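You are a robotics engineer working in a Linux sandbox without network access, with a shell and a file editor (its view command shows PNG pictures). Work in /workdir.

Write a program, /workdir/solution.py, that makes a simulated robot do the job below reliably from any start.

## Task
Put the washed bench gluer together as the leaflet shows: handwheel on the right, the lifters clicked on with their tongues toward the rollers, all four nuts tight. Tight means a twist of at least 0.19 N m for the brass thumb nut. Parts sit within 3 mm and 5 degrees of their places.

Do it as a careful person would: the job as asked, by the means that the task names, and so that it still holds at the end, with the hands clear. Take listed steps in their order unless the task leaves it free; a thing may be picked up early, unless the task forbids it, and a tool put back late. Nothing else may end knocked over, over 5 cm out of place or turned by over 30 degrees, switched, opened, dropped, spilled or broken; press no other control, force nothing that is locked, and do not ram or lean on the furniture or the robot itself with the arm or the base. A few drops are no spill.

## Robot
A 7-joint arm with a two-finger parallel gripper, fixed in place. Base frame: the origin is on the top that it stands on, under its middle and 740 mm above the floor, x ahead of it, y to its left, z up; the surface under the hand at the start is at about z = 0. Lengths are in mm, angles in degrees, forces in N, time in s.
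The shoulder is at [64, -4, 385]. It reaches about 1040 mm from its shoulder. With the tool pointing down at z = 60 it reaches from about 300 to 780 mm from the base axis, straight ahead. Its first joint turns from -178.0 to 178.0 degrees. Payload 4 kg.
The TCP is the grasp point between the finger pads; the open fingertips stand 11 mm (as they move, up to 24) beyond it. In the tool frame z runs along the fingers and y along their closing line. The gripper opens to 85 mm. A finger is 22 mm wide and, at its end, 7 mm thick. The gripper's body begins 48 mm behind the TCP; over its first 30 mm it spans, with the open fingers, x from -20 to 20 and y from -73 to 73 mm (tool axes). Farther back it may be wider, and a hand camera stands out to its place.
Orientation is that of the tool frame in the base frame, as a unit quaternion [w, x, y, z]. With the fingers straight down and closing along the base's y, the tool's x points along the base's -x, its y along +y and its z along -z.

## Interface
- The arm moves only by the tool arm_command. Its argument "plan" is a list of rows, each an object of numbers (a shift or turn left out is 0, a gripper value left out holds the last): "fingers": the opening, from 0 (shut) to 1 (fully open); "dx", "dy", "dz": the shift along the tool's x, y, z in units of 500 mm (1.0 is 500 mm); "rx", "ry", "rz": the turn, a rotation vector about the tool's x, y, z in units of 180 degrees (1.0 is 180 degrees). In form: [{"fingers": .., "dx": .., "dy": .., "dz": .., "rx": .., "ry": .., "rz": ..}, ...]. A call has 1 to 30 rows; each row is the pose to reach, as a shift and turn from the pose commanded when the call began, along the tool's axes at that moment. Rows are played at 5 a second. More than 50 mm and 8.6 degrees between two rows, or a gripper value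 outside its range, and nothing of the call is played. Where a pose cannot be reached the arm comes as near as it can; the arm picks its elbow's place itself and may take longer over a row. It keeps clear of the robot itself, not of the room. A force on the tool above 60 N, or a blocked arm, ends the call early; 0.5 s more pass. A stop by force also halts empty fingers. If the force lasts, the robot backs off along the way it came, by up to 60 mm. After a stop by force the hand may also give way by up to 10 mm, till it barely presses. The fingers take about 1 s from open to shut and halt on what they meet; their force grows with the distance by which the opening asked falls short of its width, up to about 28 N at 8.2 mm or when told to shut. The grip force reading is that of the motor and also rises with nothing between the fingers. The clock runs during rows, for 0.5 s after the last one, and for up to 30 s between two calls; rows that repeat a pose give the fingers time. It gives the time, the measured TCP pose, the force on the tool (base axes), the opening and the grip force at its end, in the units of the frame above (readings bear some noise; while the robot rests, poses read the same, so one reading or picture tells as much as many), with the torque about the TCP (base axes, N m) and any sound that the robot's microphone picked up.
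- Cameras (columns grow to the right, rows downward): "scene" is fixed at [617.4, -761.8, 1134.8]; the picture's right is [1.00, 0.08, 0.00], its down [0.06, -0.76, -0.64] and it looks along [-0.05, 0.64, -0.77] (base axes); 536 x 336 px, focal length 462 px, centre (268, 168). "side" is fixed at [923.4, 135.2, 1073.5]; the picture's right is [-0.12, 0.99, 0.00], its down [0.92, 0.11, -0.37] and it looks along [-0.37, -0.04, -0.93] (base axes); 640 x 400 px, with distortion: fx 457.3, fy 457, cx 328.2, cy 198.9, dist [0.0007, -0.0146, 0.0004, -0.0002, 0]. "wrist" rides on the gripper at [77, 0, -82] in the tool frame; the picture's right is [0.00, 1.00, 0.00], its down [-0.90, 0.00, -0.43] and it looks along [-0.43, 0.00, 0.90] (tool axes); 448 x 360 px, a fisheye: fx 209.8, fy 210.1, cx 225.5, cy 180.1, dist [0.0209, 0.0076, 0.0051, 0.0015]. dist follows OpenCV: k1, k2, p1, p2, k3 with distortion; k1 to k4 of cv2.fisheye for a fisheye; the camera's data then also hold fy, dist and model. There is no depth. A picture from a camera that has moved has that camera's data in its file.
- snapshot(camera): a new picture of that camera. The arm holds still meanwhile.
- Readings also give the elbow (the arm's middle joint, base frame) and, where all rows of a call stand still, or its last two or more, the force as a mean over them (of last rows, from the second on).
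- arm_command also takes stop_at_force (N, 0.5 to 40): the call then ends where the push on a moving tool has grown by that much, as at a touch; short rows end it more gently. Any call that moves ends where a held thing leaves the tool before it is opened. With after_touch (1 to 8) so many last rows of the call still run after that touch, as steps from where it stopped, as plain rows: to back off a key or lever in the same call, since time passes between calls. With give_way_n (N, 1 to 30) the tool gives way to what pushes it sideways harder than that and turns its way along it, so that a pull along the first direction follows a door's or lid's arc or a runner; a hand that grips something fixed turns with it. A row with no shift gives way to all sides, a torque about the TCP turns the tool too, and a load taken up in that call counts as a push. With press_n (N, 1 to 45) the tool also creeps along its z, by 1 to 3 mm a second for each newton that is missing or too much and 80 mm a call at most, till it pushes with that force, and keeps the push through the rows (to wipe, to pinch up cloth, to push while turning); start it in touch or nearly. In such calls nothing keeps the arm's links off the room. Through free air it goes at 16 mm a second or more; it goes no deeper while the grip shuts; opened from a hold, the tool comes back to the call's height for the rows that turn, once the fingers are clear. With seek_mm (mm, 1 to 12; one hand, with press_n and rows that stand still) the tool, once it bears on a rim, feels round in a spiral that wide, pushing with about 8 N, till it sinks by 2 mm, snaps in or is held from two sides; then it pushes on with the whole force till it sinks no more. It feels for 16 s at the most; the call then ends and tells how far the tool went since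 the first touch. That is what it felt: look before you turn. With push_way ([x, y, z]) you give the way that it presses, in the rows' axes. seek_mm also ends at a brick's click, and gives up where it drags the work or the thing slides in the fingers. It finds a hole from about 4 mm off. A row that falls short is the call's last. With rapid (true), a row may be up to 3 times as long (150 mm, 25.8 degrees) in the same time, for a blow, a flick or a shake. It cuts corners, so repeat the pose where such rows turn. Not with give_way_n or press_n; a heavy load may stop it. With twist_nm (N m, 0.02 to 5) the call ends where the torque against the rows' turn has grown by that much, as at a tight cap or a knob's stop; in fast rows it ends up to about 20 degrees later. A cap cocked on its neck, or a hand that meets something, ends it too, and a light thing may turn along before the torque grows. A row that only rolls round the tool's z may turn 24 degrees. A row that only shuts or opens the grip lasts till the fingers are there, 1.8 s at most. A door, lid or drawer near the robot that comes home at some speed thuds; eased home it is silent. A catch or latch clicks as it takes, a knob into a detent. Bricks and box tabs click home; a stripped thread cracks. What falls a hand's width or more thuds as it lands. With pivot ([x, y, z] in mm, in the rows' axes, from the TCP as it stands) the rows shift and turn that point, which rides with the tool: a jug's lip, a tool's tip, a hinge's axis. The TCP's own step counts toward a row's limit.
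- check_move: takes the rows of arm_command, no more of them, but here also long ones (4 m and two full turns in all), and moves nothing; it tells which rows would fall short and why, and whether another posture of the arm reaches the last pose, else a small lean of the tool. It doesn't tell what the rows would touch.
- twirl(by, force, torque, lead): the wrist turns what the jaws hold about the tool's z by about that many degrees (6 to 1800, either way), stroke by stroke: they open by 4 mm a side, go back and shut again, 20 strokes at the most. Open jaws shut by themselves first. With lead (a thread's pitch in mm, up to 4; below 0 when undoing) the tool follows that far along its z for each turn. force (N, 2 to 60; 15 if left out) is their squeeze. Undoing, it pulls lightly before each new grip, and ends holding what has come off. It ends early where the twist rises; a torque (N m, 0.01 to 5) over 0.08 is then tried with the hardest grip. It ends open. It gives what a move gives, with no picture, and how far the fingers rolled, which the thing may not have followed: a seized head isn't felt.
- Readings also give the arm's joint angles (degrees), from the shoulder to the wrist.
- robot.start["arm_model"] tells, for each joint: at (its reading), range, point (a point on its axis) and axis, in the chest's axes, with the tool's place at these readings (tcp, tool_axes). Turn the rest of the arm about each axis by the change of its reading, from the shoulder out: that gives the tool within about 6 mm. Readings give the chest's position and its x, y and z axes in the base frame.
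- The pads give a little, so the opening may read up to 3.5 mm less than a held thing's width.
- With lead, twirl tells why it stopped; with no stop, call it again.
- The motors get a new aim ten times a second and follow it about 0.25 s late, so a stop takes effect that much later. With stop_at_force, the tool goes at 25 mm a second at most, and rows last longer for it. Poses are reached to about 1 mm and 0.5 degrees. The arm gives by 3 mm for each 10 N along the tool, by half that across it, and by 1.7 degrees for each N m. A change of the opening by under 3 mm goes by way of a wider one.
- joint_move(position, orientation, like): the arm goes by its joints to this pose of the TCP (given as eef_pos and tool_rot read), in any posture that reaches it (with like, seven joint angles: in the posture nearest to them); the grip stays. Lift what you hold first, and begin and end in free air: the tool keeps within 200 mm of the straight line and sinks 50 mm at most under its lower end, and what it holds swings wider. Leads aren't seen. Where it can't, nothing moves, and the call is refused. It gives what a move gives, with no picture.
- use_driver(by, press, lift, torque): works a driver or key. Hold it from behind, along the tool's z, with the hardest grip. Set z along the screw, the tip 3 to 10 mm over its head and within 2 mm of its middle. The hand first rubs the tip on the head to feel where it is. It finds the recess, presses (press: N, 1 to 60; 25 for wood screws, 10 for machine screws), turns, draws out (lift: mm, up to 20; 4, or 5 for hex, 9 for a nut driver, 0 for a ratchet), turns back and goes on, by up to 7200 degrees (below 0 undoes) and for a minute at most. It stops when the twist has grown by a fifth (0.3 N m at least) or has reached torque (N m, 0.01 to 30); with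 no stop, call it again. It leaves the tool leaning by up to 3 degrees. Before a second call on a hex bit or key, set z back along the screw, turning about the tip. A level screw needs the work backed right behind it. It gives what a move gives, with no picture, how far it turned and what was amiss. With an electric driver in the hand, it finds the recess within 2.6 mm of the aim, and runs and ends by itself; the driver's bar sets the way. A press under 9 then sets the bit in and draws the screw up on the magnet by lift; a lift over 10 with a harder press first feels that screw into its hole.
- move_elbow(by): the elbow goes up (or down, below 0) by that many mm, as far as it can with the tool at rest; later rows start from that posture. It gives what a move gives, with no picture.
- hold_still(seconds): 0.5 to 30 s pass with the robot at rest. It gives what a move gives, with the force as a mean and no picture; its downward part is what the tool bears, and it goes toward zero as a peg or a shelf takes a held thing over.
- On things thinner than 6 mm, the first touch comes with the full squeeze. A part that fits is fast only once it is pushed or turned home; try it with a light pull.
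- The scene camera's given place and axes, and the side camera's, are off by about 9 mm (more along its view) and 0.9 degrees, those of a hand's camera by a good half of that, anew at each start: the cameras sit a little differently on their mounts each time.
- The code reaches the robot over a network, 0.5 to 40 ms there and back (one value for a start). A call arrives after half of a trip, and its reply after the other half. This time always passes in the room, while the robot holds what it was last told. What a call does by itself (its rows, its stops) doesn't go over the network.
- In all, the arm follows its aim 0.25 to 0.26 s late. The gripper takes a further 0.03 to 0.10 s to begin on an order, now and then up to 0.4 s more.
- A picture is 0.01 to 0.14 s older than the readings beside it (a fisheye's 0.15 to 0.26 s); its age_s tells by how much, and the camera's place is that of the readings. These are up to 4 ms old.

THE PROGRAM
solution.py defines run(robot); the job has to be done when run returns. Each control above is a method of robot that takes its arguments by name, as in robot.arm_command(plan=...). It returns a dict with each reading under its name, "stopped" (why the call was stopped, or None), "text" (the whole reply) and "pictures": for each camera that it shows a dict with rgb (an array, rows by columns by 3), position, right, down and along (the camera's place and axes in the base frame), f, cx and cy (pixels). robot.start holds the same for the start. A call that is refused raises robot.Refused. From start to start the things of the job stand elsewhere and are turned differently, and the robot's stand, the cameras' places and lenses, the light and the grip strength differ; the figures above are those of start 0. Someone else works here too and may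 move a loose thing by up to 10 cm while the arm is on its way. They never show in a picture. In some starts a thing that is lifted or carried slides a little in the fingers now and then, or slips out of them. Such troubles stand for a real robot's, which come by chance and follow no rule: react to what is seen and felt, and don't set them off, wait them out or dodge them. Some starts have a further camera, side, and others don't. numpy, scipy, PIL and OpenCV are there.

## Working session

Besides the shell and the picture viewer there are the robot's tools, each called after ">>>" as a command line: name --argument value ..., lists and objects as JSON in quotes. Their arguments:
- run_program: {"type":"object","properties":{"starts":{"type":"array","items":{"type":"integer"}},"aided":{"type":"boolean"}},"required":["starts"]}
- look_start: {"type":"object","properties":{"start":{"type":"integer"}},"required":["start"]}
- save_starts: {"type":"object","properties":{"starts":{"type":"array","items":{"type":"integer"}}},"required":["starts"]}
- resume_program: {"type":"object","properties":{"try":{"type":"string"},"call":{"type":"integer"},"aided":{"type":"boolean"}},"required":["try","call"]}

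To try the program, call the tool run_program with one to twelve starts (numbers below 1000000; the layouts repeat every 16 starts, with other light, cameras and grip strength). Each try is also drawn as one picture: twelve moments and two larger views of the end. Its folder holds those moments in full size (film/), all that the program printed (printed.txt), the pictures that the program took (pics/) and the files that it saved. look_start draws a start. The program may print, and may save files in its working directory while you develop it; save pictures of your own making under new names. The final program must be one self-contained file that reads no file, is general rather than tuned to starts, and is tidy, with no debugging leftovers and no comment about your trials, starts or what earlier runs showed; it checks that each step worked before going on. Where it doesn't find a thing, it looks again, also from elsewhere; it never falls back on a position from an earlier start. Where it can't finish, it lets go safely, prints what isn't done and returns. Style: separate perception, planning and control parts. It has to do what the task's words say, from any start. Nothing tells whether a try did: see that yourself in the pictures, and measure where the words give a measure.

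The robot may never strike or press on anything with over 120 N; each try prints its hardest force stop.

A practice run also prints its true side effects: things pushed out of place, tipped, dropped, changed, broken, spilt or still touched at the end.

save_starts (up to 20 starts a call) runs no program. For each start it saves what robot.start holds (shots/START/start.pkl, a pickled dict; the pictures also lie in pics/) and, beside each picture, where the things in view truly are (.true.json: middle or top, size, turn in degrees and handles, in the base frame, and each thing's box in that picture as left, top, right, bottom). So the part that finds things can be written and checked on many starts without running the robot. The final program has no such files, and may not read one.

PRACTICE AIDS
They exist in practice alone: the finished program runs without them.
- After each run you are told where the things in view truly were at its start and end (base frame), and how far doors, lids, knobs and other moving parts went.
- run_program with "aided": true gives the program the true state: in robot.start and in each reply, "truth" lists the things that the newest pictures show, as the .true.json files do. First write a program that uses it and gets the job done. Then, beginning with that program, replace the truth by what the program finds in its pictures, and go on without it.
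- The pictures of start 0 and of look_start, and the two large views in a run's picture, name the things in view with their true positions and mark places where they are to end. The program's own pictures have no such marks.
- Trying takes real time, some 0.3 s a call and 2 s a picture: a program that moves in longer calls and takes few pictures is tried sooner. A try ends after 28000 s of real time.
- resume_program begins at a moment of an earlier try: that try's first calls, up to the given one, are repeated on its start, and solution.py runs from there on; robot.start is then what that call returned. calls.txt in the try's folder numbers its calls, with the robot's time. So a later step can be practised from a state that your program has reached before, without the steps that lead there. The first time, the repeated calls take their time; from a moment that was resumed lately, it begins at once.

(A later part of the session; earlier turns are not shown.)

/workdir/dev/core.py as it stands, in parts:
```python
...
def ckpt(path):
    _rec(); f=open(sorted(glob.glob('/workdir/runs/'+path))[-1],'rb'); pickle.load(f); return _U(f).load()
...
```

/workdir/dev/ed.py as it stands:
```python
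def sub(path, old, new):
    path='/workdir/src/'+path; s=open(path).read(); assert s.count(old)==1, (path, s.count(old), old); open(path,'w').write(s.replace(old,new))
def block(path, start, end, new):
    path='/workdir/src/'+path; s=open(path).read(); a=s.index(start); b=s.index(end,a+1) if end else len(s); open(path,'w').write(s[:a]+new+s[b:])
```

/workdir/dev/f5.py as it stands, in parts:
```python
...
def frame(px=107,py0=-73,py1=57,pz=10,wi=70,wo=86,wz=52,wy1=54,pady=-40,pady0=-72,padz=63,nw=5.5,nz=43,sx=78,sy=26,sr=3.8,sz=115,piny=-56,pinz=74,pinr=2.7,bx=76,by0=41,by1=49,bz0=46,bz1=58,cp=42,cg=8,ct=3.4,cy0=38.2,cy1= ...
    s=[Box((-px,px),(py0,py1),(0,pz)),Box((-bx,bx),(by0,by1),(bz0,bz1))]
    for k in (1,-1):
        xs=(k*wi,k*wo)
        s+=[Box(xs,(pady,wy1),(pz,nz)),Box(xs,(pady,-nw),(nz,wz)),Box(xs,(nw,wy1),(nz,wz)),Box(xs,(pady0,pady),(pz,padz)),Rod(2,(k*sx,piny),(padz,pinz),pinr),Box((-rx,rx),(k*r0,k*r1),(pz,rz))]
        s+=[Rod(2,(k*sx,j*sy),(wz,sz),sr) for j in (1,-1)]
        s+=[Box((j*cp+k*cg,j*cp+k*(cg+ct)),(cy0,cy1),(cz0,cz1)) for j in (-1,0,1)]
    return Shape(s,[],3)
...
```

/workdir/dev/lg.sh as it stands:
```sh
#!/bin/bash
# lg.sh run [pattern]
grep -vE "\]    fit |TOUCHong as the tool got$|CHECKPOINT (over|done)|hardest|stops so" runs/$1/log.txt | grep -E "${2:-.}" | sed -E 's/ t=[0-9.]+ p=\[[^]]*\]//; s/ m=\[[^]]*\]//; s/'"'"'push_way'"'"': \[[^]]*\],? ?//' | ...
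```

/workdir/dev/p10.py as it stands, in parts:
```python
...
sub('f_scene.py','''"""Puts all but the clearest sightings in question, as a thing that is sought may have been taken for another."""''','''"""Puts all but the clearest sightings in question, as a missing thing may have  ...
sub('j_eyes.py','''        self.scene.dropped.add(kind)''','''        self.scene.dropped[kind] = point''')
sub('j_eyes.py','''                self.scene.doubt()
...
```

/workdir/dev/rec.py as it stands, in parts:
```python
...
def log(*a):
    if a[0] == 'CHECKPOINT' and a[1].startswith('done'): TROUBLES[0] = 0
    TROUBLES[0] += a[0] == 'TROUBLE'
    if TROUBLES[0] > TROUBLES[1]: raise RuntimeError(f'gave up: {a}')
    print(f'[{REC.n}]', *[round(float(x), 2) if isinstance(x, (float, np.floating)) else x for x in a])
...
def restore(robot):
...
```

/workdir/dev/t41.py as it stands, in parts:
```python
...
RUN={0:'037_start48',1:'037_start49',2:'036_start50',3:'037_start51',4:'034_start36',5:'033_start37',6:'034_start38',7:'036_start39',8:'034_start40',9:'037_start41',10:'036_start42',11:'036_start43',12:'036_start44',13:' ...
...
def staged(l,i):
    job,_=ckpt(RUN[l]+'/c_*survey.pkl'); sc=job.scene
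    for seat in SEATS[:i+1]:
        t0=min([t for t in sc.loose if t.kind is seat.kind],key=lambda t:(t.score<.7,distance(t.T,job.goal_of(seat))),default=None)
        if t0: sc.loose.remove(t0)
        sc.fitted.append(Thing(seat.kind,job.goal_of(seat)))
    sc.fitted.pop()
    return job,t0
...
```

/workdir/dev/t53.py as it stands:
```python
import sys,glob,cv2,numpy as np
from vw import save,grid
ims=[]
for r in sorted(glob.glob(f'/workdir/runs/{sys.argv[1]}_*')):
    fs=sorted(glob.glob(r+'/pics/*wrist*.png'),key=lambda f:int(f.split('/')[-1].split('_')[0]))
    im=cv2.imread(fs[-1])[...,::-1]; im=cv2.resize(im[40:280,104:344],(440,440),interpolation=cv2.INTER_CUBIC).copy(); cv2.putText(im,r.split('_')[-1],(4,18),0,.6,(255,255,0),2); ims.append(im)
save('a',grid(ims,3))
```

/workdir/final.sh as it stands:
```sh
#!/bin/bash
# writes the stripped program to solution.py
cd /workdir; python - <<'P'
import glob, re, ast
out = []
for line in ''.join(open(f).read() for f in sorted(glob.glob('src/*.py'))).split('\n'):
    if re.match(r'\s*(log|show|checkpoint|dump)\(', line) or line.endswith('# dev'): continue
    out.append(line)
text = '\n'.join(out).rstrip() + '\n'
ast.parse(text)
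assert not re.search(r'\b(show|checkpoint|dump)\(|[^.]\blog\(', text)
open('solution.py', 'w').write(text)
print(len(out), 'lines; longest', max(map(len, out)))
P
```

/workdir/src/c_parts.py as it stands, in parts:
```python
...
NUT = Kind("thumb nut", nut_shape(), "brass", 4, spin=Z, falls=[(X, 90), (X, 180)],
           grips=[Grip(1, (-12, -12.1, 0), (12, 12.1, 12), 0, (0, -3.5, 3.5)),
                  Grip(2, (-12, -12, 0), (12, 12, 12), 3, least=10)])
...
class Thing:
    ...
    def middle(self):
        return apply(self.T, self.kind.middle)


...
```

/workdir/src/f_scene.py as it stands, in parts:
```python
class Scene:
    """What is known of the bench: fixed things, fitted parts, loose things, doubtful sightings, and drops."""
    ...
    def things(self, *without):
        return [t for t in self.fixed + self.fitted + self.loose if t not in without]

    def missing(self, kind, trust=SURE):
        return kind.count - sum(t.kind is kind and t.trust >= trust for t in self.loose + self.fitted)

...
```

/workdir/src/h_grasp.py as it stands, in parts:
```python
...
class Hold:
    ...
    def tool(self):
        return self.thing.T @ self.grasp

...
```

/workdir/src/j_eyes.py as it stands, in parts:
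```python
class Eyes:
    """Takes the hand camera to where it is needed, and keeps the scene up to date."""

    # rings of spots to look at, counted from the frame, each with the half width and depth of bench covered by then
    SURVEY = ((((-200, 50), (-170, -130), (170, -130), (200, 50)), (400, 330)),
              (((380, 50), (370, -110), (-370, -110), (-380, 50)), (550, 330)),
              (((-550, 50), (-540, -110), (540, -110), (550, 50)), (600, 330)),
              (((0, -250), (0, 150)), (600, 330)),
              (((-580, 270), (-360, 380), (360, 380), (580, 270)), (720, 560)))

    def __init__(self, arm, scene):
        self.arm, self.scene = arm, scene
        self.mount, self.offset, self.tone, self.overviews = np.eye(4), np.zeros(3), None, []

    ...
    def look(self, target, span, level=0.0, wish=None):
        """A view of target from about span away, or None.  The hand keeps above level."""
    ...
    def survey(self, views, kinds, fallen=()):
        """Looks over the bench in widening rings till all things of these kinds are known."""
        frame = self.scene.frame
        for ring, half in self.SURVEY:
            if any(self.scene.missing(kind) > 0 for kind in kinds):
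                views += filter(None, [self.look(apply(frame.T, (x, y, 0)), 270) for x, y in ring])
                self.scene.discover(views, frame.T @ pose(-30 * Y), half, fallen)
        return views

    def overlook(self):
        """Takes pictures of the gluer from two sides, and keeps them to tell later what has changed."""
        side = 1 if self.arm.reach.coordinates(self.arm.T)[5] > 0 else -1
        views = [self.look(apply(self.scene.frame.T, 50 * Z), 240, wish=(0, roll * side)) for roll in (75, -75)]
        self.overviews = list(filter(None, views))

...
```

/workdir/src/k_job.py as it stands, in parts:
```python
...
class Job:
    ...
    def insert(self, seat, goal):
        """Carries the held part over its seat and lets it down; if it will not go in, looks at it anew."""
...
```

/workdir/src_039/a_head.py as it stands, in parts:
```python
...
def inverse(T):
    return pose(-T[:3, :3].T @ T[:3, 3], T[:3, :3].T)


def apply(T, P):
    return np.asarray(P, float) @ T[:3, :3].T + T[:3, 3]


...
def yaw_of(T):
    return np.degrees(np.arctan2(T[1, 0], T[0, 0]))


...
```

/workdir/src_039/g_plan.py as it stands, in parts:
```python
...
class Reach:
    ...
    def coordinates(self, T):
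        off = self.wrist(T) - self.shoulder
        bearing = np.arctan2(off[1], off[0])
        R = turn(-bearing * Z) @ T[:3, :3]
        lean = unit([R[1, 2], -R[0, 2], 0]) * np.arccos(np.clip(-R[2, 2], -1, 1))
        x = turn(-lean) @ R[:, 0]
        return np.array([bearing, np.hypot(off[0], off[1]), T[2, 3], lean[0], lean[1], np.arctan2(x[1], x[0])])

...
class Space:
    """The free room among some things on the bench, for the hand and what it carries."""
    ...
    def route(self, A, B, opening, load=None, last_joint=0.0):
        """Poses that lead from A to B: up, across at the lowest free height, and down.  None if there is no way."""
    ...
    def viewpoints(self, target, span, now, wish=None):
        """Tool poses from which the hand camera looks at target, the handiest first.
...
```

View /workdir/v/a.png

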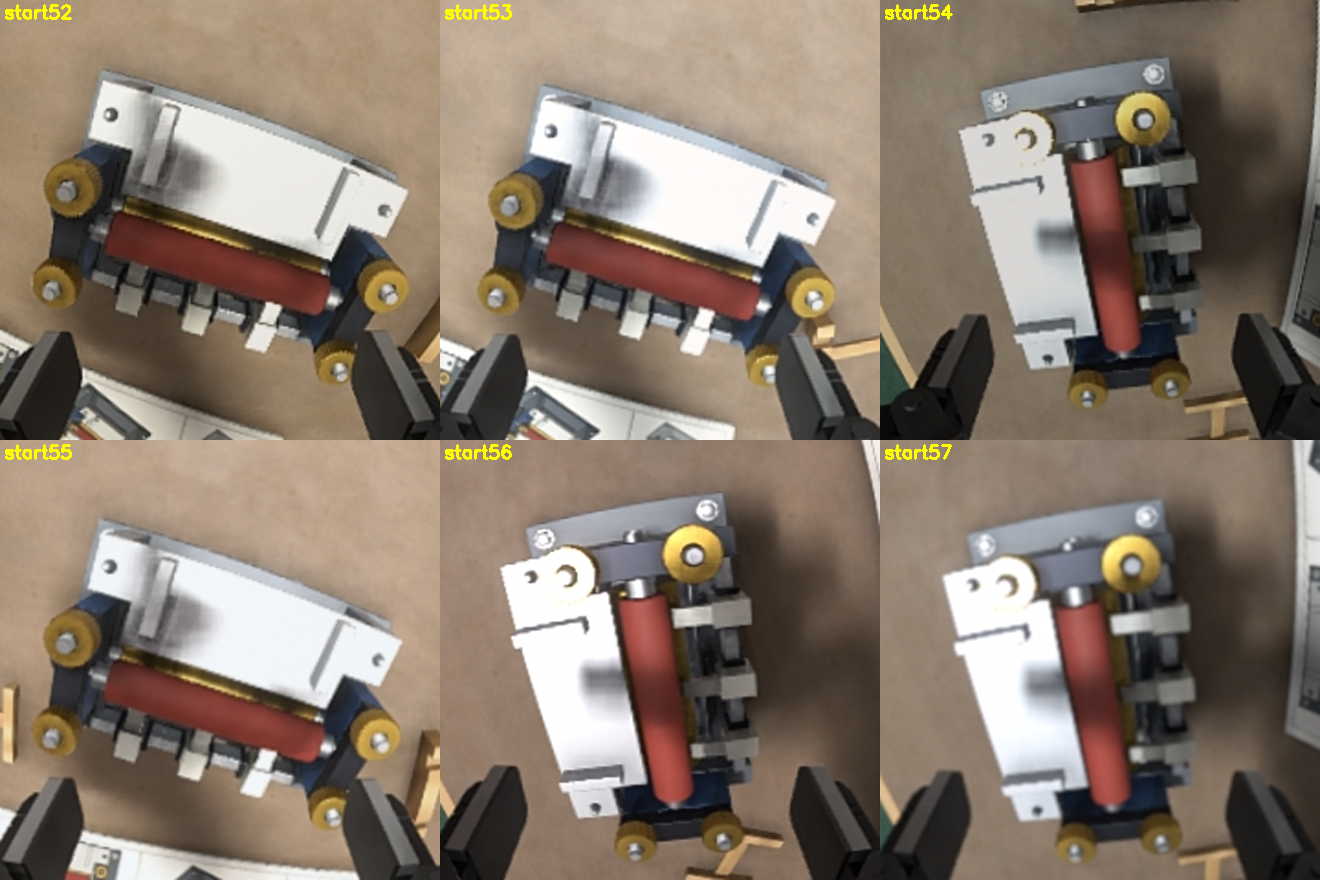

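```bash
cd /workdir; sed -n 157,172p src/g_plan.py; cd dev; cat > p11.py <<'E'
from ed import *
block('j_eyes.py','    # rings of spots','    def __init__','''    # Rings of spots to look at, counted from the frame.  With each: half the width and depth of the bench seen by
    # then, and the height that the hand keeps above, as other people's things may stand far out.
    SURVEY = ((((-200, 50), (-170, -130), (170, -130), (200, 50)), (400, 330), 0.0),
              (((380, 50), (370, -110), (-370, -110), (-380, 50)), (550, 330), 0.0),
              (((-550, 50), (-540, -110), (540, -110), (550, 50)), (600, 330), 0.0),
              (((0, -250), (0, 150)), (600, 330), 0.0),
              (((-580, 230), (-360, 340), (360, 340), (580, 230)), (720, 500), 270.0))

''')
sub('j_eyes.py','for ring, half in self.SURVEY:','for ring, half, level in self.SURVEY:')
sub('j_eyes.py','[self.look(apply(frame.T, (x, y, 0)), 270) for x, y in ring]','[self.look(apply(frame.T, (x, y, 0)), 270 + level / 2, level) for x, y in ring]')
E
python p11.py; awk 'length>120{print FILENAME": "FNR}' ../src/j_eyes.py; cat > t54.py <<'E'
from t41 import *
for l in (0,3,4,6,9,14):
    job,_=staged(l,11); sc=job.scene; sp0=Space(job.arm.reach,sc.things(),0.0); T=next(sp0.viewpoints(apply(sc.frame.T,(0,150,0)),270,job.arm.T)); out=[]
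    ring,half,level=Eyes.SURVEY[-1]; sp=Space(job.arm.reach,sc.things(),level)
    for x,y in ring:
        U=next(sp.viewpoints(apply(sc.frame.T,(x,y,0)),270+level/2,T),None)
        if U is None: out.append(None); continue
        path=sp.route(T,U,85,None,np.degrees(job.arm.reach.coordinates(T)[5]))
        out.append((apply(inverse(sc.frame.T),U[:3,3]).round().tolist(),path and len(path)))
        if path: T=U
    print(l,round(yaw_of(sc.frame.T)),out)
E
python t54.py
```

```text
    def route(self, A, B, opening, load=None, last_joint=0.0):
        """Poses that lead from A to B: up, across at the lowest free height, and down.  None if there is no way."""
        a, b = self.reach.coordinates(A), self.reach.coordinates(B)
        a[5] += 2 * np.pi * round((np.radians(last_joint) - a[5]) / (2 * np.pi))
        rooms = [self.arm_room(T, opening, 30.0, load) - 2.0 for T in (A, B)]
        if distance(A, B) < 25 and angle_between(A, B) < 10 and abs(a[5] - b[5]) < 1:
            return [B]
        for margin in (22.0, 10.0, 3.0):
            for height in np.arange(min(a[2], b[2]), max(a[2], b[2], 420) + 30, 30):
                over_a, over_b = (np.r_[s[:2], max(s[2], height), s[3:]] for s in (a, b))
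                legs = (self.leg(a, over_a), self.leg(over_a, over_b), self.leg(over_b, b))
                needs = (min(margin, rooms[0]), margin, min(margin, rooms[1]))
                if all(self.arm_room(T, opening, margin, load) >= needs[i] for i in (1, 0, 2) for T in legs[i]):
                    return sum(legs, [])[:-1] + [B]
        return None

0 45 [([-721.0, 228.0, 375.0], 72), ([-221.0, 314.0, 375.0], 48), ([308.0, 218.0, 378.0], 23), ([416.0, 112.0, 345.0], 8)]
3 135 [([-409.0, 79.0, 329.0], 21), ([-293.0, 181.0, 361.0], 8), ([223.0, 305.0, 375.0], 27), ([441.0, 333.0, 361.0], 11)]
4 45 [([-721.0, 227.0, 375.0], 67), ([-221.0, 314.0, 375.0], 48), ([308.0, 218.0, 378.0], 23), ([415.0, 112.0, 345.0], 8)]
6 -180 [([-443.0, 302.0, 369.0], 23), ([-324.0, 202.0, 374.0], 17), ([224.0, 200.0, 350.0], 30), ([565.0, 326.0, 533.0], None)]
9 -180 [([-448.0, 241.0, 378.0], 22), ([-324.0, 202.0, 374.0], 14), ([228.0, 196.0, 350.0], 31), ([565.0, 326.0, 533.0], None)]
14 90 [([-407.0, 125.0, 345.0], 22), ([-275.0, 190.0, 361.0], 12), ([224.0, 300.0, 375.0], 24), ([720.0, 213.0, 375.0], 43)]
```

```bash
cd /workdir/dev; cat > p12.py <<'E'
from ed import *
sub('j_eyes.py','(((-580, 230), (-360, 340), (360, 340), (580, 230)), (720, 500), 270.0))','(((-390, 320), (390, 320)), (680, 500), 270.0))')
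E
python p12.py; sed -i 's/for l in (0,3,4,6,9,14):/for l in range(16):/; s/out.append((apply(inverse(sc.frame.T),U\[:3,3\]).round().tolist(),/out.append((U[:3,3].round().tolist(),/' t54.py; python t54.py; ls ../runs/039_start*/c_*done1[0-4].pkl; for r in 0 4 9 11 14; do echo == $r; sh -c "cd ..; sh dev/lg.sh 039_start$r 'SKIPPED|no thumb'" | head -4; done
```

```text
0 45 [([96.0, 238.0, 375.0], 26), ([547.0, 501.0, 350.0], 28)]
1 -180 [([677.0, 109.0, 375.0], 38), ([162.0, 87.0, 341.0], 28)]
2 -180 [([706.0, 132.0, 361.0], 27), ([236.0, -14.0, 341.0], 24)]
3 135 [([553.0, -484.0, 361.0], 20), ([46.0, -190.0, 375.0], 31)]
4 45 [([125.0, 183.0, 375.0], 25), ([546.0, 501.0, 350.0], 25)]
5 45 [([96.0, 237.0, 375.0], 25), ([547.0, 501.0, 350.0], 28)]
6 -180 [([706.0, 131.0, 361.0], 27), ([236.0, -18.0, 341.0], 24)]
7 45 [([96.0, 237.0, 375.0], 35), ([546.0, 501.0, 350.0], 28)]
8 -180 [([706.0, 132.0, 361.0], 30), ([236.0, -14.0, 341.0], 24)]
9 -180 [([706.0, 132.0, 361.0], 23), ([237.0, -11.0, 341.0], 24)]
10 -180 [([705.0, 131.0, 361.0], 26), ([103.0, 157.0, 355.0], 24)]
11 -180 [([716.0, 90.0, 361.0], 40), ([198.0, -37.0, 361.0], 27)]
../runs/039_start0/c_1016_done10.pkl
../runs/039_start0/c_1176_done11.pkl
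../runs/039_start0/c_1383_done12.pkl
../runs/039_start0/c_1557_done13.pkl
../runs/039_start0/c_1875_done14.pkl
../runs/039_start11/c_1511_done10.pkl
../runs/039_start11/c_1677_done11.pkl
../runs/039_start11/c_1751_done12.pkl
../runs/039_start11/c_1886_done13.pkl
../runs/039_start14/c_0914_done10.pkl
../runs/039_start14/c_0994_done11.pkl
../runs/039_start14/c_1164_done12.pkl
../runs/039_start14/c_1384_done13.pkl
../runs/039_start14/c_1468_done14.pkl
../runs/039_start4/c_1048_done10.pkl
../runs/039_start4/c_1132_done11.pkl
../runs/039_start4/c_1204_done12.pkl
../runs/039_start4/c_1355_done13.pkl
../runs/039_start4/c_1665_done14.pkl
../runs/039_start9/c_1018_done10.pkl
../runs/039_start9/c_1232_done11.pkl
../runs/039_start9/c_1297_done12.pkl
../runs/039_start9/c_1383_done13.pkl
../runs/039_start9/c_1605_done14.pkl
== 0
[1629] TROUBLE no thumb nut is to be seen
Trying again, as no thumb nut is to be seen.
[1687] TROUBLE no thumb nut is to be seen
Trying again, as no thumb nut is to be seen.
== 4
SKIPPED gave up: ('TROUBLE', Trouble('the fingers cannot get at the sheet lifter'))
[1428] TROUBLE no thumb nut is to be seen
Trying again, as no thumb nut is to be seen.
[1488] TROUBLE no thumb nut is to be seen
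== 9
== 11
SKIPPED gave up: ('TROUBLE', Trouble('the fingers missed the sheet lifter'))
== 14Traceback (most recent call last):
  File "/workdir/dev/t54.py", line 3, in <module>
    job,_=staged(l,11); sc=job.scene; sp0=Space(job.arm.reach,sc.things(),0.0); T=next(sp0.viewpoints(apply(sc.frame.T,(0,150,0)),270,job.arm.T)); out=[]
                                                                                  ~~~~^^^^^^^^^^^^^^^^^^^^^^^^^^^^^^^^^^^^^^^^^^^^^^^^^^^^^^^^^^^
StopIteration
```

```bash
cd /workdir/dev; cat > p13.py <<'E'
from ed import *
sub('j_eyes.py','''                views += filter(None, [self.look(apply(frame.T, (x, y, 0)), 270 + level / 2, level) for x, y in ring])
''','''                spots = [spot for spot in apply(frame.T, [(x, y, 0) for x, y in ring])
                         if np.linalg.norm(spot) > self.UNDER_ROBOT]
                views += filter(None, [self.look(spot, 270 + level / 2, level) for spot in spots])
''')
sub('j_eyes.py','''(680, 500), 270.0))
''','''(680, 500), 270.0))
    UNDER_ROBOT = 160.0
''')
E
python p13.py; cd ..; cat > dev/e12.py <<'E'

@dev
def run(robot):
    job, extra = restore(robot)
    job.scene.dropped = {}
    Eyes.SURVEY = Eyes.SURVEY[-2:]
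    job.scene.loose.remove(next(t for t in job.scene.loose if t.kind is NUT and t.middle[1] > 100 and t.middle[0] < 300))
    t0 = time.process_time()
    Scene.missing, missing = (lambda s, kind, trust=0.55: 1 if kind is NUT else missing(s, kind, trust)), Scene.missing
    V = job.eyes.survey([], [NUT], [NUT])
    log(time.process_time() - t0, [v.tool[:3, 3].round() for v in V])
    log([(t.kind.name, t.middle.round(), round(t.score, 2)) for t in job.scene.loose + job.scene.hints if t.kind is NUT])
    job.eyes.overlook()
    return f'ok {job.flaws}'
E
./build.sh dev/rec.py dev/e12.py; python - <<'E'
import sys; sys.path.insert(0,'/workdir/dev')
import os; os.chdir('/workdir/dev')
from t41 import *
for l in (0,1,3,12,13,14,15):
    job,_=ckpt(RUN[l]+'/c_*survey.pkl'); F=job.scene.frame.T
    print(l,round(yaw_of(F)),[(x,y) for ring,_,_ in Eyes.SURVEY for x,y in ring if np.linalg.norm(apply(F,(x,y,0)))<=160])
E
```

```text
2587 solution.py
0 45 [(-390, 320)]
1 -180 [(390, 320)]
3 135 [(390, 320)]
12 -180 [(390, 320)]
13 -180 [(390, 320)]
14 90 [(390, 320)]
15 45 [(-390, 320)]
```

>>> resume_program --try "039_start3" --call 335 --aided true

```text
start 3: the program ran to its end; ended at 505 s after 22 calls; force stops 0; side effects: none; picture: runs/042_start3/film.png
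truly, at the start (base frame, mm): glue trough middle [702.0, -228.0, 14.0], turned 142.0 degrees; brass glue roller middle [655.0, -328.0, 25.0], turned 55.0 degrees; rubber feed roller middle [618.0, -390.0, 24.0], turned 55.0 degrees; blue bearing block middle [374.0, -191.0, 17.0], turned 65.0 degrees; black top strap middle [293.0, -47.0, 6.0], turned 162.0 degrees; blue bearing block middle [382.0, 45.0, 17.0], turned 149.0 degrees; black top strap middle [181.0, 201.0, 6.0], turned -73.0 degrees; feed table middle [327.0, 205.0, 10.0], turned -31.0 degrees; brass thumb nut middle [490.0, -10.0, 6.0], turned -52.0 degrees; brass thumb nut middle [465.0, 50.0, 6.0], turned -75.0 degrees; brass thumb nut middle [413.0, 153.0, 6.0], turned 138.0 degrees; brass thumb nut middle [248.0, 120.0, 6.0], turned -97.0 degrees; white sheet lifter middle [614.0, -25.0, 12.0], turned -129.0 degrees; white sheet lifter middle [591.0, -86.0, 12.0], turned -147.0 degrees; white sheet lifter middle [540.0, 34.0, 12.0], turned -5.0 degrees; leaflet middle [310.0, -388.0, 133.0], turned 147.0 degrees
truly, at the end (base frame, mm): glue trough middle [443.0, -146.0, 24.0], turned 135.0 degrees; brass glue roller middle [438.0, -141.0, 48.0], turned 45.0 degrees; rubber feed roller middle [617.0, -390.0, 24.0], turned 55.0 degrees; blue bearing block middle [374.0, -191.0, 17.0], turned 65.0 degrees; black top strap middle [293.0, -47.0, 6.0], turned 162.0 degrees; blue bearing block middle [382.0, 45.0, 17.0], turned 149.0 degrees; black top strap middle [181.0, 201.0, 6.0], turned -73.0 degrees; feed table middle [327.0, 205.0, 10.0], turned -31.0 degrees; brass thumb nut middle [490.0, -10.0, 6.0], turned -52.0 degrees; brass thumb nut middle [465.0, 50.0, 6.0], turned -75.0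 degrees; brass thumb nut middle [413.0, 153.0, 6.0], turned 138.0 degrees; brass thumb nut middle [248.0, 120.0, 6.0], turned -97.0 degrees; white sheet lifter middle [557.0, -211.0, 12.0], turned 7.0 degrees; white sheet lifter middle [418.0, -169.0, 60.0], turned 135.0 degrees; white sheet lifter middle [447.0, -199.0, 60.0], turned 135.0 degrees; leaflet middle [310.0, -388.0, 133.0], turned 147.0 degrees
ok [] real 36 calls 357
```

```bash
cd /workdir; sh dev/lg.sh 042_start3 | grep -vE "elbow" | cut -c1-400; ./final.sh; cp solution.py /tmp/final_A.py; sed -n '/^class Eyes/,/def view/p' solution.py
```

```text
[335] RESTORED (np.float64(0.2449489742783039), '/workdir/runs/039_start3/c_0335_done3.pkl')
[347] 7.59 [array([615.,  -7., 163.]), array([ 351., -286.,  161.]), array([ 550., -484.,  362.])]
[347] [('thumb nut', array([465.,  50.,   6.]), np.float64(0.82)), ('thumb nut', array([414., 153.,   6.]), np.float64(0.85)), ('thumb nut', array([490., -10.,   6.]), np.float64(0.78)), ('thumb nut', array([24
2423 lines; longest 120
class Eyes:
    """Takes the hand camera to where it is needed, and keeps the scene up to date."""

    # Rings of spots to look at, counted from the frame.  With each: half the width and depth of the bench seen by
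    # then, and the height that the hand keeps above, as other people's things may stand far out.
    SURVEY = ((((-200, 50), (-170, -130), (170, -130), (200, 50)), (400, 330), 0.0),
              (((380, 50), (370, -110), (-370, -110), (-380, 50)), (550, 330), 0.0),
              (((-550, 50), (-540, -110), (540, -110), (550, 50)), (600, 330), 0.0),
              (((0, -250), (0, 150)), (600, 330), 0.0),
              (((-390, 320), (390, 320)), (680, 500), 270.0))
    UNDER_ROBOT = 160.0

    def __init__(self, arm, scene):
        self.arm, self.scene = arm, scene
        self.mount, self.offset, self.tone, self.overviews = np.eye(4), np.zeros(3), None, []

    def view(self):
```

>>> run_program --starts '[58,59,60,61,62,63]'

```text
start 58: the program ran to its end; ended at 2203 s after 928 calls; force stops 0; side effects: none; picture: runs/043_start58/film.png
truly, at the start (base frame, mm): glue trough middle [710.0, 419.0, 14.0], turned -77.0 degrees; brass glue roller middle [704.0, 295.0, 25.0], turned 85.0 degrees; rubber feed roller middle [704.0, 222.0, 24.0], turned 86.0 degrees; blue bearing block middle [267.0, 266.0, 17.0], turned -106.0 degrees; black top strap middle [354.0, 180.0, 6.0], turned 80.0 degrees; blue bearing block middle [-25.0, 393.0, 17.0], turned 144.0 degrees; black top strap middle [136.0, 390.0, 6.0], turned 116.0 degrees; feed table middle [116.0, 271.0, 22.0], turned -146.0 degrees; brass thumb nut middle [244.0, 509.0, 6.0], turned -60.0 degrees; brass thumb nut middle [213.0, 458.0, 6.0], turned -110.0 degrees; brass thumb nut middle [160.0, 528.0, 6.0], turned -176.0 degrees; brass thumb nut middle [105.0, 502.0, 6.0], turned -61.0 degrees; white sheet lifter middle [565.0, 350.0, 12.0], turned 151.0 degrees; white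 sheet lifter middle [412.0, 472.0, 12.0], turned 153.0 degrees; white sheet lifter middle [315.0, 474.0, 12.0], turned 156.0 degrees; leaflet middle [364.0, 44.0, 133.0], turned -178.0 degrees
truly, at the end (base frame, mm): glue trough middle [415.0, 311.0, 24.0], turned -180.0 degrees; brass glue roller middle [409.0, 310.0, 48.0], turned 90.0 degrees; rubber feed roller middle [415.0, 310.0, 81.0], turned 90.0 degrees; blue bearing block middle [494.0, 310.0, 69.0], turned -180.0 degrees; black top strap middle [494.0, 311.0, 92.0], turned 0.0 degrees; blue bearing block middle [336.0, 310.0, 69.0], turned 180.0 degrees; black top strap middle [337.0, 310.0, 92.0], turned -1.0 degrees; feed table middle [415.0, 355.0, 73.0], turned -180.0 degrees; brass thumb nut middle [337.0, 336.0, 104.0], turned -159.0 degrees; brass thumb nut middle [493.0, 284.0, 104.0], turned 178.0 degrees; brass thumb nut middle [337.0, 284.0, 104.0], turned 71.0 degrees; brass thumb nut middle [493.0, 336.0, 104.0], turned -149.0 degrees; white sheet lifter middle [415.0, 275.0, 60.0], turned -179.0 degrees; white sheet lifter middle [457.0, 276.0, 60.0], turned -180.0 degrees; white sheet lifter middle [373.0, 275.0, 60.0], turned -179.0 degrees; leaflet middle [364.0, 44.0, 133.0], turned -178.0 degrees
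Trying again, as the fingers missed the sheet lifter.
Trying again, as the feed roller is no longer where it was.
The bench gluer is put together.

start 59: the program ran to its end; ended at 2031 s after 904 calls; force stops 0; side effects: none; picture: runs/043_start59/film.png
truly, at the start (base frame, mm): glue trough middle [633.0, 419.0, 14.0], turned -144.0 degrees; brass glue roller middle [710.0, 239.0, 25.0], turned 72.0 degrees; rubber feed roller middle [694.0, 168.0, 24.0], turned 72.0 degrees; blue bearing block middle [338.0, 465.0, 17.0], turned -79.0 degrees; black top strap middle [210.0, 310.0, 6.0], turned 168.0 degrees; blue bearing block middle [475.0, 151.0, 17.0], turned -89.0 degrees; black top strap middle [12.0, 439.0, 6.0], turned 152.0 degrees; feed table middle [59.0, 292.0, 10.0], turned 173.0 degrees; brass thumb nut middle [269.0, 242.0, 6.0], turned 82.0 degrees; brass thumb nut middle [219.0, 412.0, 6.0], turned 167.0 degrees; brass thumb nut middle [160.0, 440.0, 6.0], turned -53.0 degrees; brass thumb nut middle [78.0, 460.0, 6.0], turned 104.0 degrees; white sheet lifter middle [501.0, 388.0, 12.0], turned 125.0 degrees; white sheet lifter middle [323.0, 382.0, 12.0], turned -157.0 degrees; white sheet lifter middle [386.0, 343.0, 12.0], turned 1.0 degrees; leaflet middle [391.0, -36.0, 133.0], turned -174.0 degrees
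truly, at the end (base frame, mm): glue trough middle [415.0, 261.0, 24.0], turned -180.0 degrees; brass glue roller middle [410.0, 260.0, 48.0], turned 90.0 degrees; rubber feed roller middle [414.0, 260.0, 81.0], turned 90.0 degrees; blue bearing block middle [336.0, 259.0, 69.0], turned 0.0 degrees; black top strap middle [494.0, 260.0, 92.0], turned 0.0 degrees; blue bearing block middle [494.0, 260.0, 69.0], turned 180.0 degrees; black top strap middle [336.0, 260.0, 92.0], turned -180.0 degrees; feed table middle [415.0, 305.0, 73.0], turned -180.0 degrees; brass thumb nut middle [493.0, 234.0, 104.0], turned 170.0 degrees; brass thumb nut middle [337.0, 286.0, 104.0], turned 109.0 degrees; brass thumb nut middle [337.0, 234.0, 104.0], turned -132.0 degrees; brass thumb nut middle [493.0, 286.0, 104.0], turned -31.0 degrees; white sheet lifter middle [457.0, 225.0, 60.0], turned -179.0 degrees; white sheet lifter middle [415.0, 226.0, 60.0], turned -180.0 degrees; white sheet lifter middle [373.0, 226.0, 60.0], turned -180.0 degrees; leaflet middle [391.0, -36.0, 133.0], turned -174.0 degrees
Trying again, as the fingers missed the sheet lifter.
The bench gluer is put together.

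start 60: the program ran to its end; ended at 2150 s after 979 calls; force stops 0; side effects: none; picture: runs/043_start60/film.png
truly, at the start (base frame, mm): glue trough middle [651.0, 467.0, 14.0], turned -176.0 degrees; brass glue roller middle [719.0, 360.0, 25.0], turned 70.0 degrees; rubber feed roller middle [700.0, 290.0, 24.0], turned 70.0 degrees; blue bearing block middle [244.0, 298.0, 17.0], turned 101.0 degrees; black top strap middle [253.0, 254.0, 6.0], turned 81.0 degrees; blue bearing block middle [201.0, 377.0, 17.0], turned -172.0 degrees; black top strap middle [209.0, 464.0, 6.0], turned 161.0 degrees; feed table middle [70.0, 418.0, 21.0], turned -50.0 degrees; brass thumb nut middle [315.0, 426.0, 6.0], turned -52.0 degrees; brass thumb nut middle [288.0, 515.0, 6.0], turned -70.0 degrees; brass thumb nut middle [141.0, 448.0, 6.0], turned -166.0 degrees; white sheet lifter middle [473.0, 435.0, 12.0], turned 30.0 degrees; white sheet lifter middle [500.0, 504.0, 12.0], turned 53.0 degrees; white sheet lifter middle [377.0, 461.0, 12.0], turned -56.0 degrees; leaflet middle [534.0, 99.0, 133.0], turned -172.0 degrees; feed table rest middle [160.0, 225.0, 6.0], turned -180.0 degrees
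truly, at the end (base frame, mm): glue trough middle [416.0, 310.0, 24.0], turned 0.0 degrees; brass glue roller middle [410.0, 310.0, 48.0], turned 90.0 degrees; rubber feed roller middle [414.0, 310.0, 81.0], turned 90.0 degrees; blue bearing block middle [494.0, 310.0, 69.0], turned 0.0 degrees; black top strap middle [493.0, 311.0, 92.0], turned 1.0 degrees; blue bearing block middle [336.0, 310.0, 69.0], turned 180.0 degrees; black top strap middle [337.0, 309.0, 92.0], turned 0.0 degrees; feed table middle [415.0, 355.0, 73.0], turned -180.0 degrees; brass thumb nut middle [493.0, 284.0, 104.0], turned 145.0 degrees; brass thumb nut middle [337.0, 336.0, 104.0], turned -157.0 degrees; brass thumb nut middle [337.0, 284.0, 104.0], turned 121.0 degrees; brass thumb nut middle [493.0, 336.0, 104.0], turned -131.0 degrees; white sheet lifter middle [415.0, 276.0, 60.0], turned 180.0 degrees; white sheet lifter middle [373.0, 275.0, 60.0], turned -179.0 degrees; white sheet lifter middle [457.0, 276.0, 60.0], turned -180.0 degrees; leaflet middle [534.0, 99.0, 133.0], turned -172.0 degrees
Trying again, as the arm stopped on its way: stopped in row 9: the held thing left the tool; the commanded pose is now the measured one.
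The bench gluer is put together.

start 61: the program ran to its end; ended at 2290 s after 989 calls; force stops 0; side effects: none; picture: runs/043_start61/film.png
truly, at the start (base frame, mm): glue trough middle [619.0, 486.0, 14.0], turned 15.0 degrees; brass glue roller middle [705.0, 314.0, 25.0], turned 94.0 degrees; rubber feed roller middle [715.0, 243.0, 24.0], turned 94.0 degrees; blue bearing block middle [514.0, 207.0, 17.0], turned -36.0 degrees; black top strap middle [123.0, 487.0, 6.0], turned 72.0 degrees; blue bearing block middle [-26.0, 484.0, 17.0], turned 143.0 degrees; black top strap middle [115.0, 359.0, 6.0], turned 65.0 degrees; feed table middle [94.0, 325.0, 18.0], turned 9.0 degrees; brass thumb nut middle [239.0, 285.0, 6.0], turned -20.0 degrees; brass thumb nut middle [232.0, 357.0, 6.0], turned 74.0 degrees; brass thumb nut middle [191.0, 425.0, 6.0], turned 152.0 degrees; brass thumb nut middle [-4.0, 396.0, 6.0], turned -43.0 degrees; white sheet lifter middle [472.0, 492.0, 12.0], turned -108.0 degrees; white sheet lifter middle [484.0, 430.0, 12.0], turned -147.0 degrees; white sheet lifter middle [337.0, 453.0, 12.0], turned -80.0 degrees; feed table rest middle [160.0, 225.0, 6.0], turned -180.0 degrees
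truly, at the end (base frame, mm): glue trough middle [414.0, 310.0, 24.0], turned -180.0 degrees; brass glue roller middle [410.0, 310.0, 48.0], turned 90.0 degrees; rubber feed roller middle [416.0, 309.0, 81.0], turned 90.0 degrees; blue bearing block middle [494.0, 309.0, 69.0], turned 180.0 degrees; black top strap middle [336.0, 310.0, 92.0], turned 0.0 degrees; blue bearing block middle [338.0, 309.0, 69.0], turned 180.0 degrees; black top strap middle [494.0, 310.0, 92.0], turned 0.0 degrees; feed table middle [416.0, 354.0, 73.0], turned -180.0 degrees; brass thumb nut middle [493.0, 284.0, 104.0], turned -87.0 degrees; brass thumb nut middle [337.0, 336.0, 104.0], turned 24.0 degrees; brass thumb nut middle [337.0, 284.0, 104.0], turned -35.0 degrees; brass thumb nut middle [493.0, 336.0, 104.0], turned 152.0 degrees; white sheet lifter middle [373.0, 276.0, 60.0], turned -180.0 degrees; white sheet lifter middle [415.0, 276.0, 60.0], turned -180.0 degrees; white sheet lifter middle [457.0, 276.0, 60.0], turned -180.0 degrees; leaflet middle [475.0, 24.0, 133.0], turned -175.0 degrees
Trying again, as the fingers missed the top strap.
The bench gluer is put together.

start 62: the program ran to its end; ended at 2267 s after 967 calls; force stops 0; side effects: none; picture: runs/043_start62/film.png
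truly, at the start (base frame, mm): glue trough middle [499.0, -739.0, 14.0], turned 80.0 degrees; brass glue roller middle [291.0, -685.0, 25.0], turned 21.0 degrees; rubber feed roller middle [226.0, -717.0, 24.0], turned 21.0 degrees; blue bearing block middle [409.0, -73.0, 17.0], turned -139.0 degrees; black top strap middle [302.0, 35.0, 6.0], turned 154.0 degrees; blue bearing block middle [383.0, -266.0, 17.0], turned -94.0 degrees; black top strap middle [444.0, 53.0, 6.0], turned -29.0 degrees; feed table middle [262.0, -155.0, 22.0], turned 72.0 degrees; brass thumb nut middle [353.0, -189.0, 6.0], turned -110.0 degrees; brass thumb nut middle [486.0, -291.0, 6.0], turned -159.0 degrees; brass thumb nut middle [411.0, -208.0, 6.0], turned 143.0 degrees; brass thumb nut middle [506.0, -181.0, 6.0], turned 16.0 degrees; white sheet lifter middle [397.0, -615.0, 12.0], turned -145.0 degrees; white sheet lifter middle [465.0, -459.0, 12.0], turned -115.0 degrees; white sheet lifter middle [515.0, -377.0, 12.0], turned 130.0 degrees; leaflet middle [14.0, -426.0, 133.0], turned 92.0 degrees
truly, at the end (base frame, mm): glue trough middle [310.0, -416.0, 24.0], turned 90.0 degrees; brass glue roller middle [309.0, -410.0, 48.0], turned 0.0 degrees; rubber feed roller middle [309.0, -414.0, 81.0], turned 180.0 degrees; blue bearing block middle [309.0, -337.0, 69.0], turned 90.0 degrees; black top strap middle [310.0, -494.0, 92.0], turned -90.0 degrees; blue bearing block middle [309.0, -494.0, 69.0], turned -90.0 degrees; black top strap middle [309.0, -336.0, 92.0], turned -90.0 degrees; feed table middle [355.0, -414.0, 73.0], turned 90.0 degrees; brass thumb nut middle [336.0, -337.0, 104.0], turned -162.0 degrees; brass thumb nut middle [284.0, -493.0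, 104.0], turned 149.0 degrees; brass thumb nut middle [284.0, -337.0, 104.0], turned 104.0 degrees; brass thumb nut middle [336.0, -493.0, 104.0], turned -45.0 degrees; white sheet lifter middle [275.0, -373.0, 60.0], turned 90.0 degrees; white sheet lifter middle [275.0, -415.0, 60.0], turned 90.0 degrees; white sheet lifter middle [275.0, -457.0, 60.0], turned 90.0 degrees; leaflet middle [14.0, -426.0, 133.0], turned 92.0 degrees
Trying again, as the feed table is not in the fingers as it was taken.
The bench gluer is put together.

start 63: the program ran to its end; ended at 2191 s after 1013 calls; force stops 0; side effects: none; picture: runs/043_start63/film.png
truly, at the start (base frame, mm): glue trough middle [277.0, -230.0, 14.0], turned -155.0 degrees; brass glue roller middle [250.0, -76.0, 25.0], turned -43.0 degrees; rubber feed roller middle [193.0, -31.0, 24.0], turned -43.0 degrees; blue bearing block middle [786.0, 404.0, 17.0], turned 177.0 degrees; black top strap middle [675.0, 353.0, 6.0], turned -113.0 degrees; blue bearing block middle [429.0, -15.0, 17.0], turned 154.0 degrees; black top strap middle [506.0, 267.0, 6.0], turned 27.0 degrees; feed table middle [641.0, 154.0, 22.0], turned -43.0 degrees; brass thumb nut middle [619.0, 138.0, 6.0], turned 45.0 degrees; brass thumb nut middle [636.0, 256.0, 6.0], turned 141.0 degrees; brass thumb nut middle [728.0, 232.0, 6.0], turned -122.0 degrees; white sheet lifter middle [456.0, -104.0, 12.0], turned 34.0 degrees; white sheet lifter middle [587.0, 29.0, 12.0], turned 1.0 degrees; white sheet lifter middle [539.0, 78.0, 12.0], turned 122.0 degrees
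truly, at the end (base frame, mm): glue trough middle [422.0, 124.0, 24.0], turned -135.0 degrees; brass glue roller middle [424.0, 127.0, 48.0], turned -45.0 degrees; rubber feed roller middle [421.0, 123.0, 81.0], turned -45.0 degrees; blue bearing block middle [476.0, 180.0, 69.0], turned -135.0 degrees; black top strap middle [476.0, 180.0, 92.0], turned -135.0 degrees; blue bearing block middle [366.0, 68.0, 69.0], turned -135.0 degrees; black top strap middle [365.0, 68.0, 92.0], turned 45.0 degrees; feed table middle [452.0, 92.0, 73.0], turned 45.0 degrees; brass thumb nut middle [347.0, 87.0, 104.0], turned -123.0 degrees; brass thumb nut middle [457.0, 197.0, 104.0], turned 27.0 degrees; brass thumb nut middle [494.0, 161.0, 104.0], turned -51.0 degrees; brass thumb nut middle [384.0, 50.0, 104.0], turned -10.0 degrees; white sheet lifter middle [426.0, 178.0, 60.0], turned 45.0 degrees; white sheet lifter middle [396.0, 148.0, 60.0], turned 45.0 degrees; white sheet lifter middle [367.0, 119.0, 60.0], turned 45.0 degrees; leaflet middle [258.0, 351.0, 133.0], turned 56.0 degrees
Trying again, as the arm stopped on its way: stopped in row 1: the held thing left the tool; the commanded pose is now the measured one.
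Trying again, as the arm stopped on its way: stopped in row 10: the held thing left the tool; the commanded pose is now the measured one.
The bench gluer is put together.
```

```bash
cd /workdir/dev; python t53.py 043; cmp /workdir/solution.py /tmp/final_A.py && echo same
```

```text
same
```

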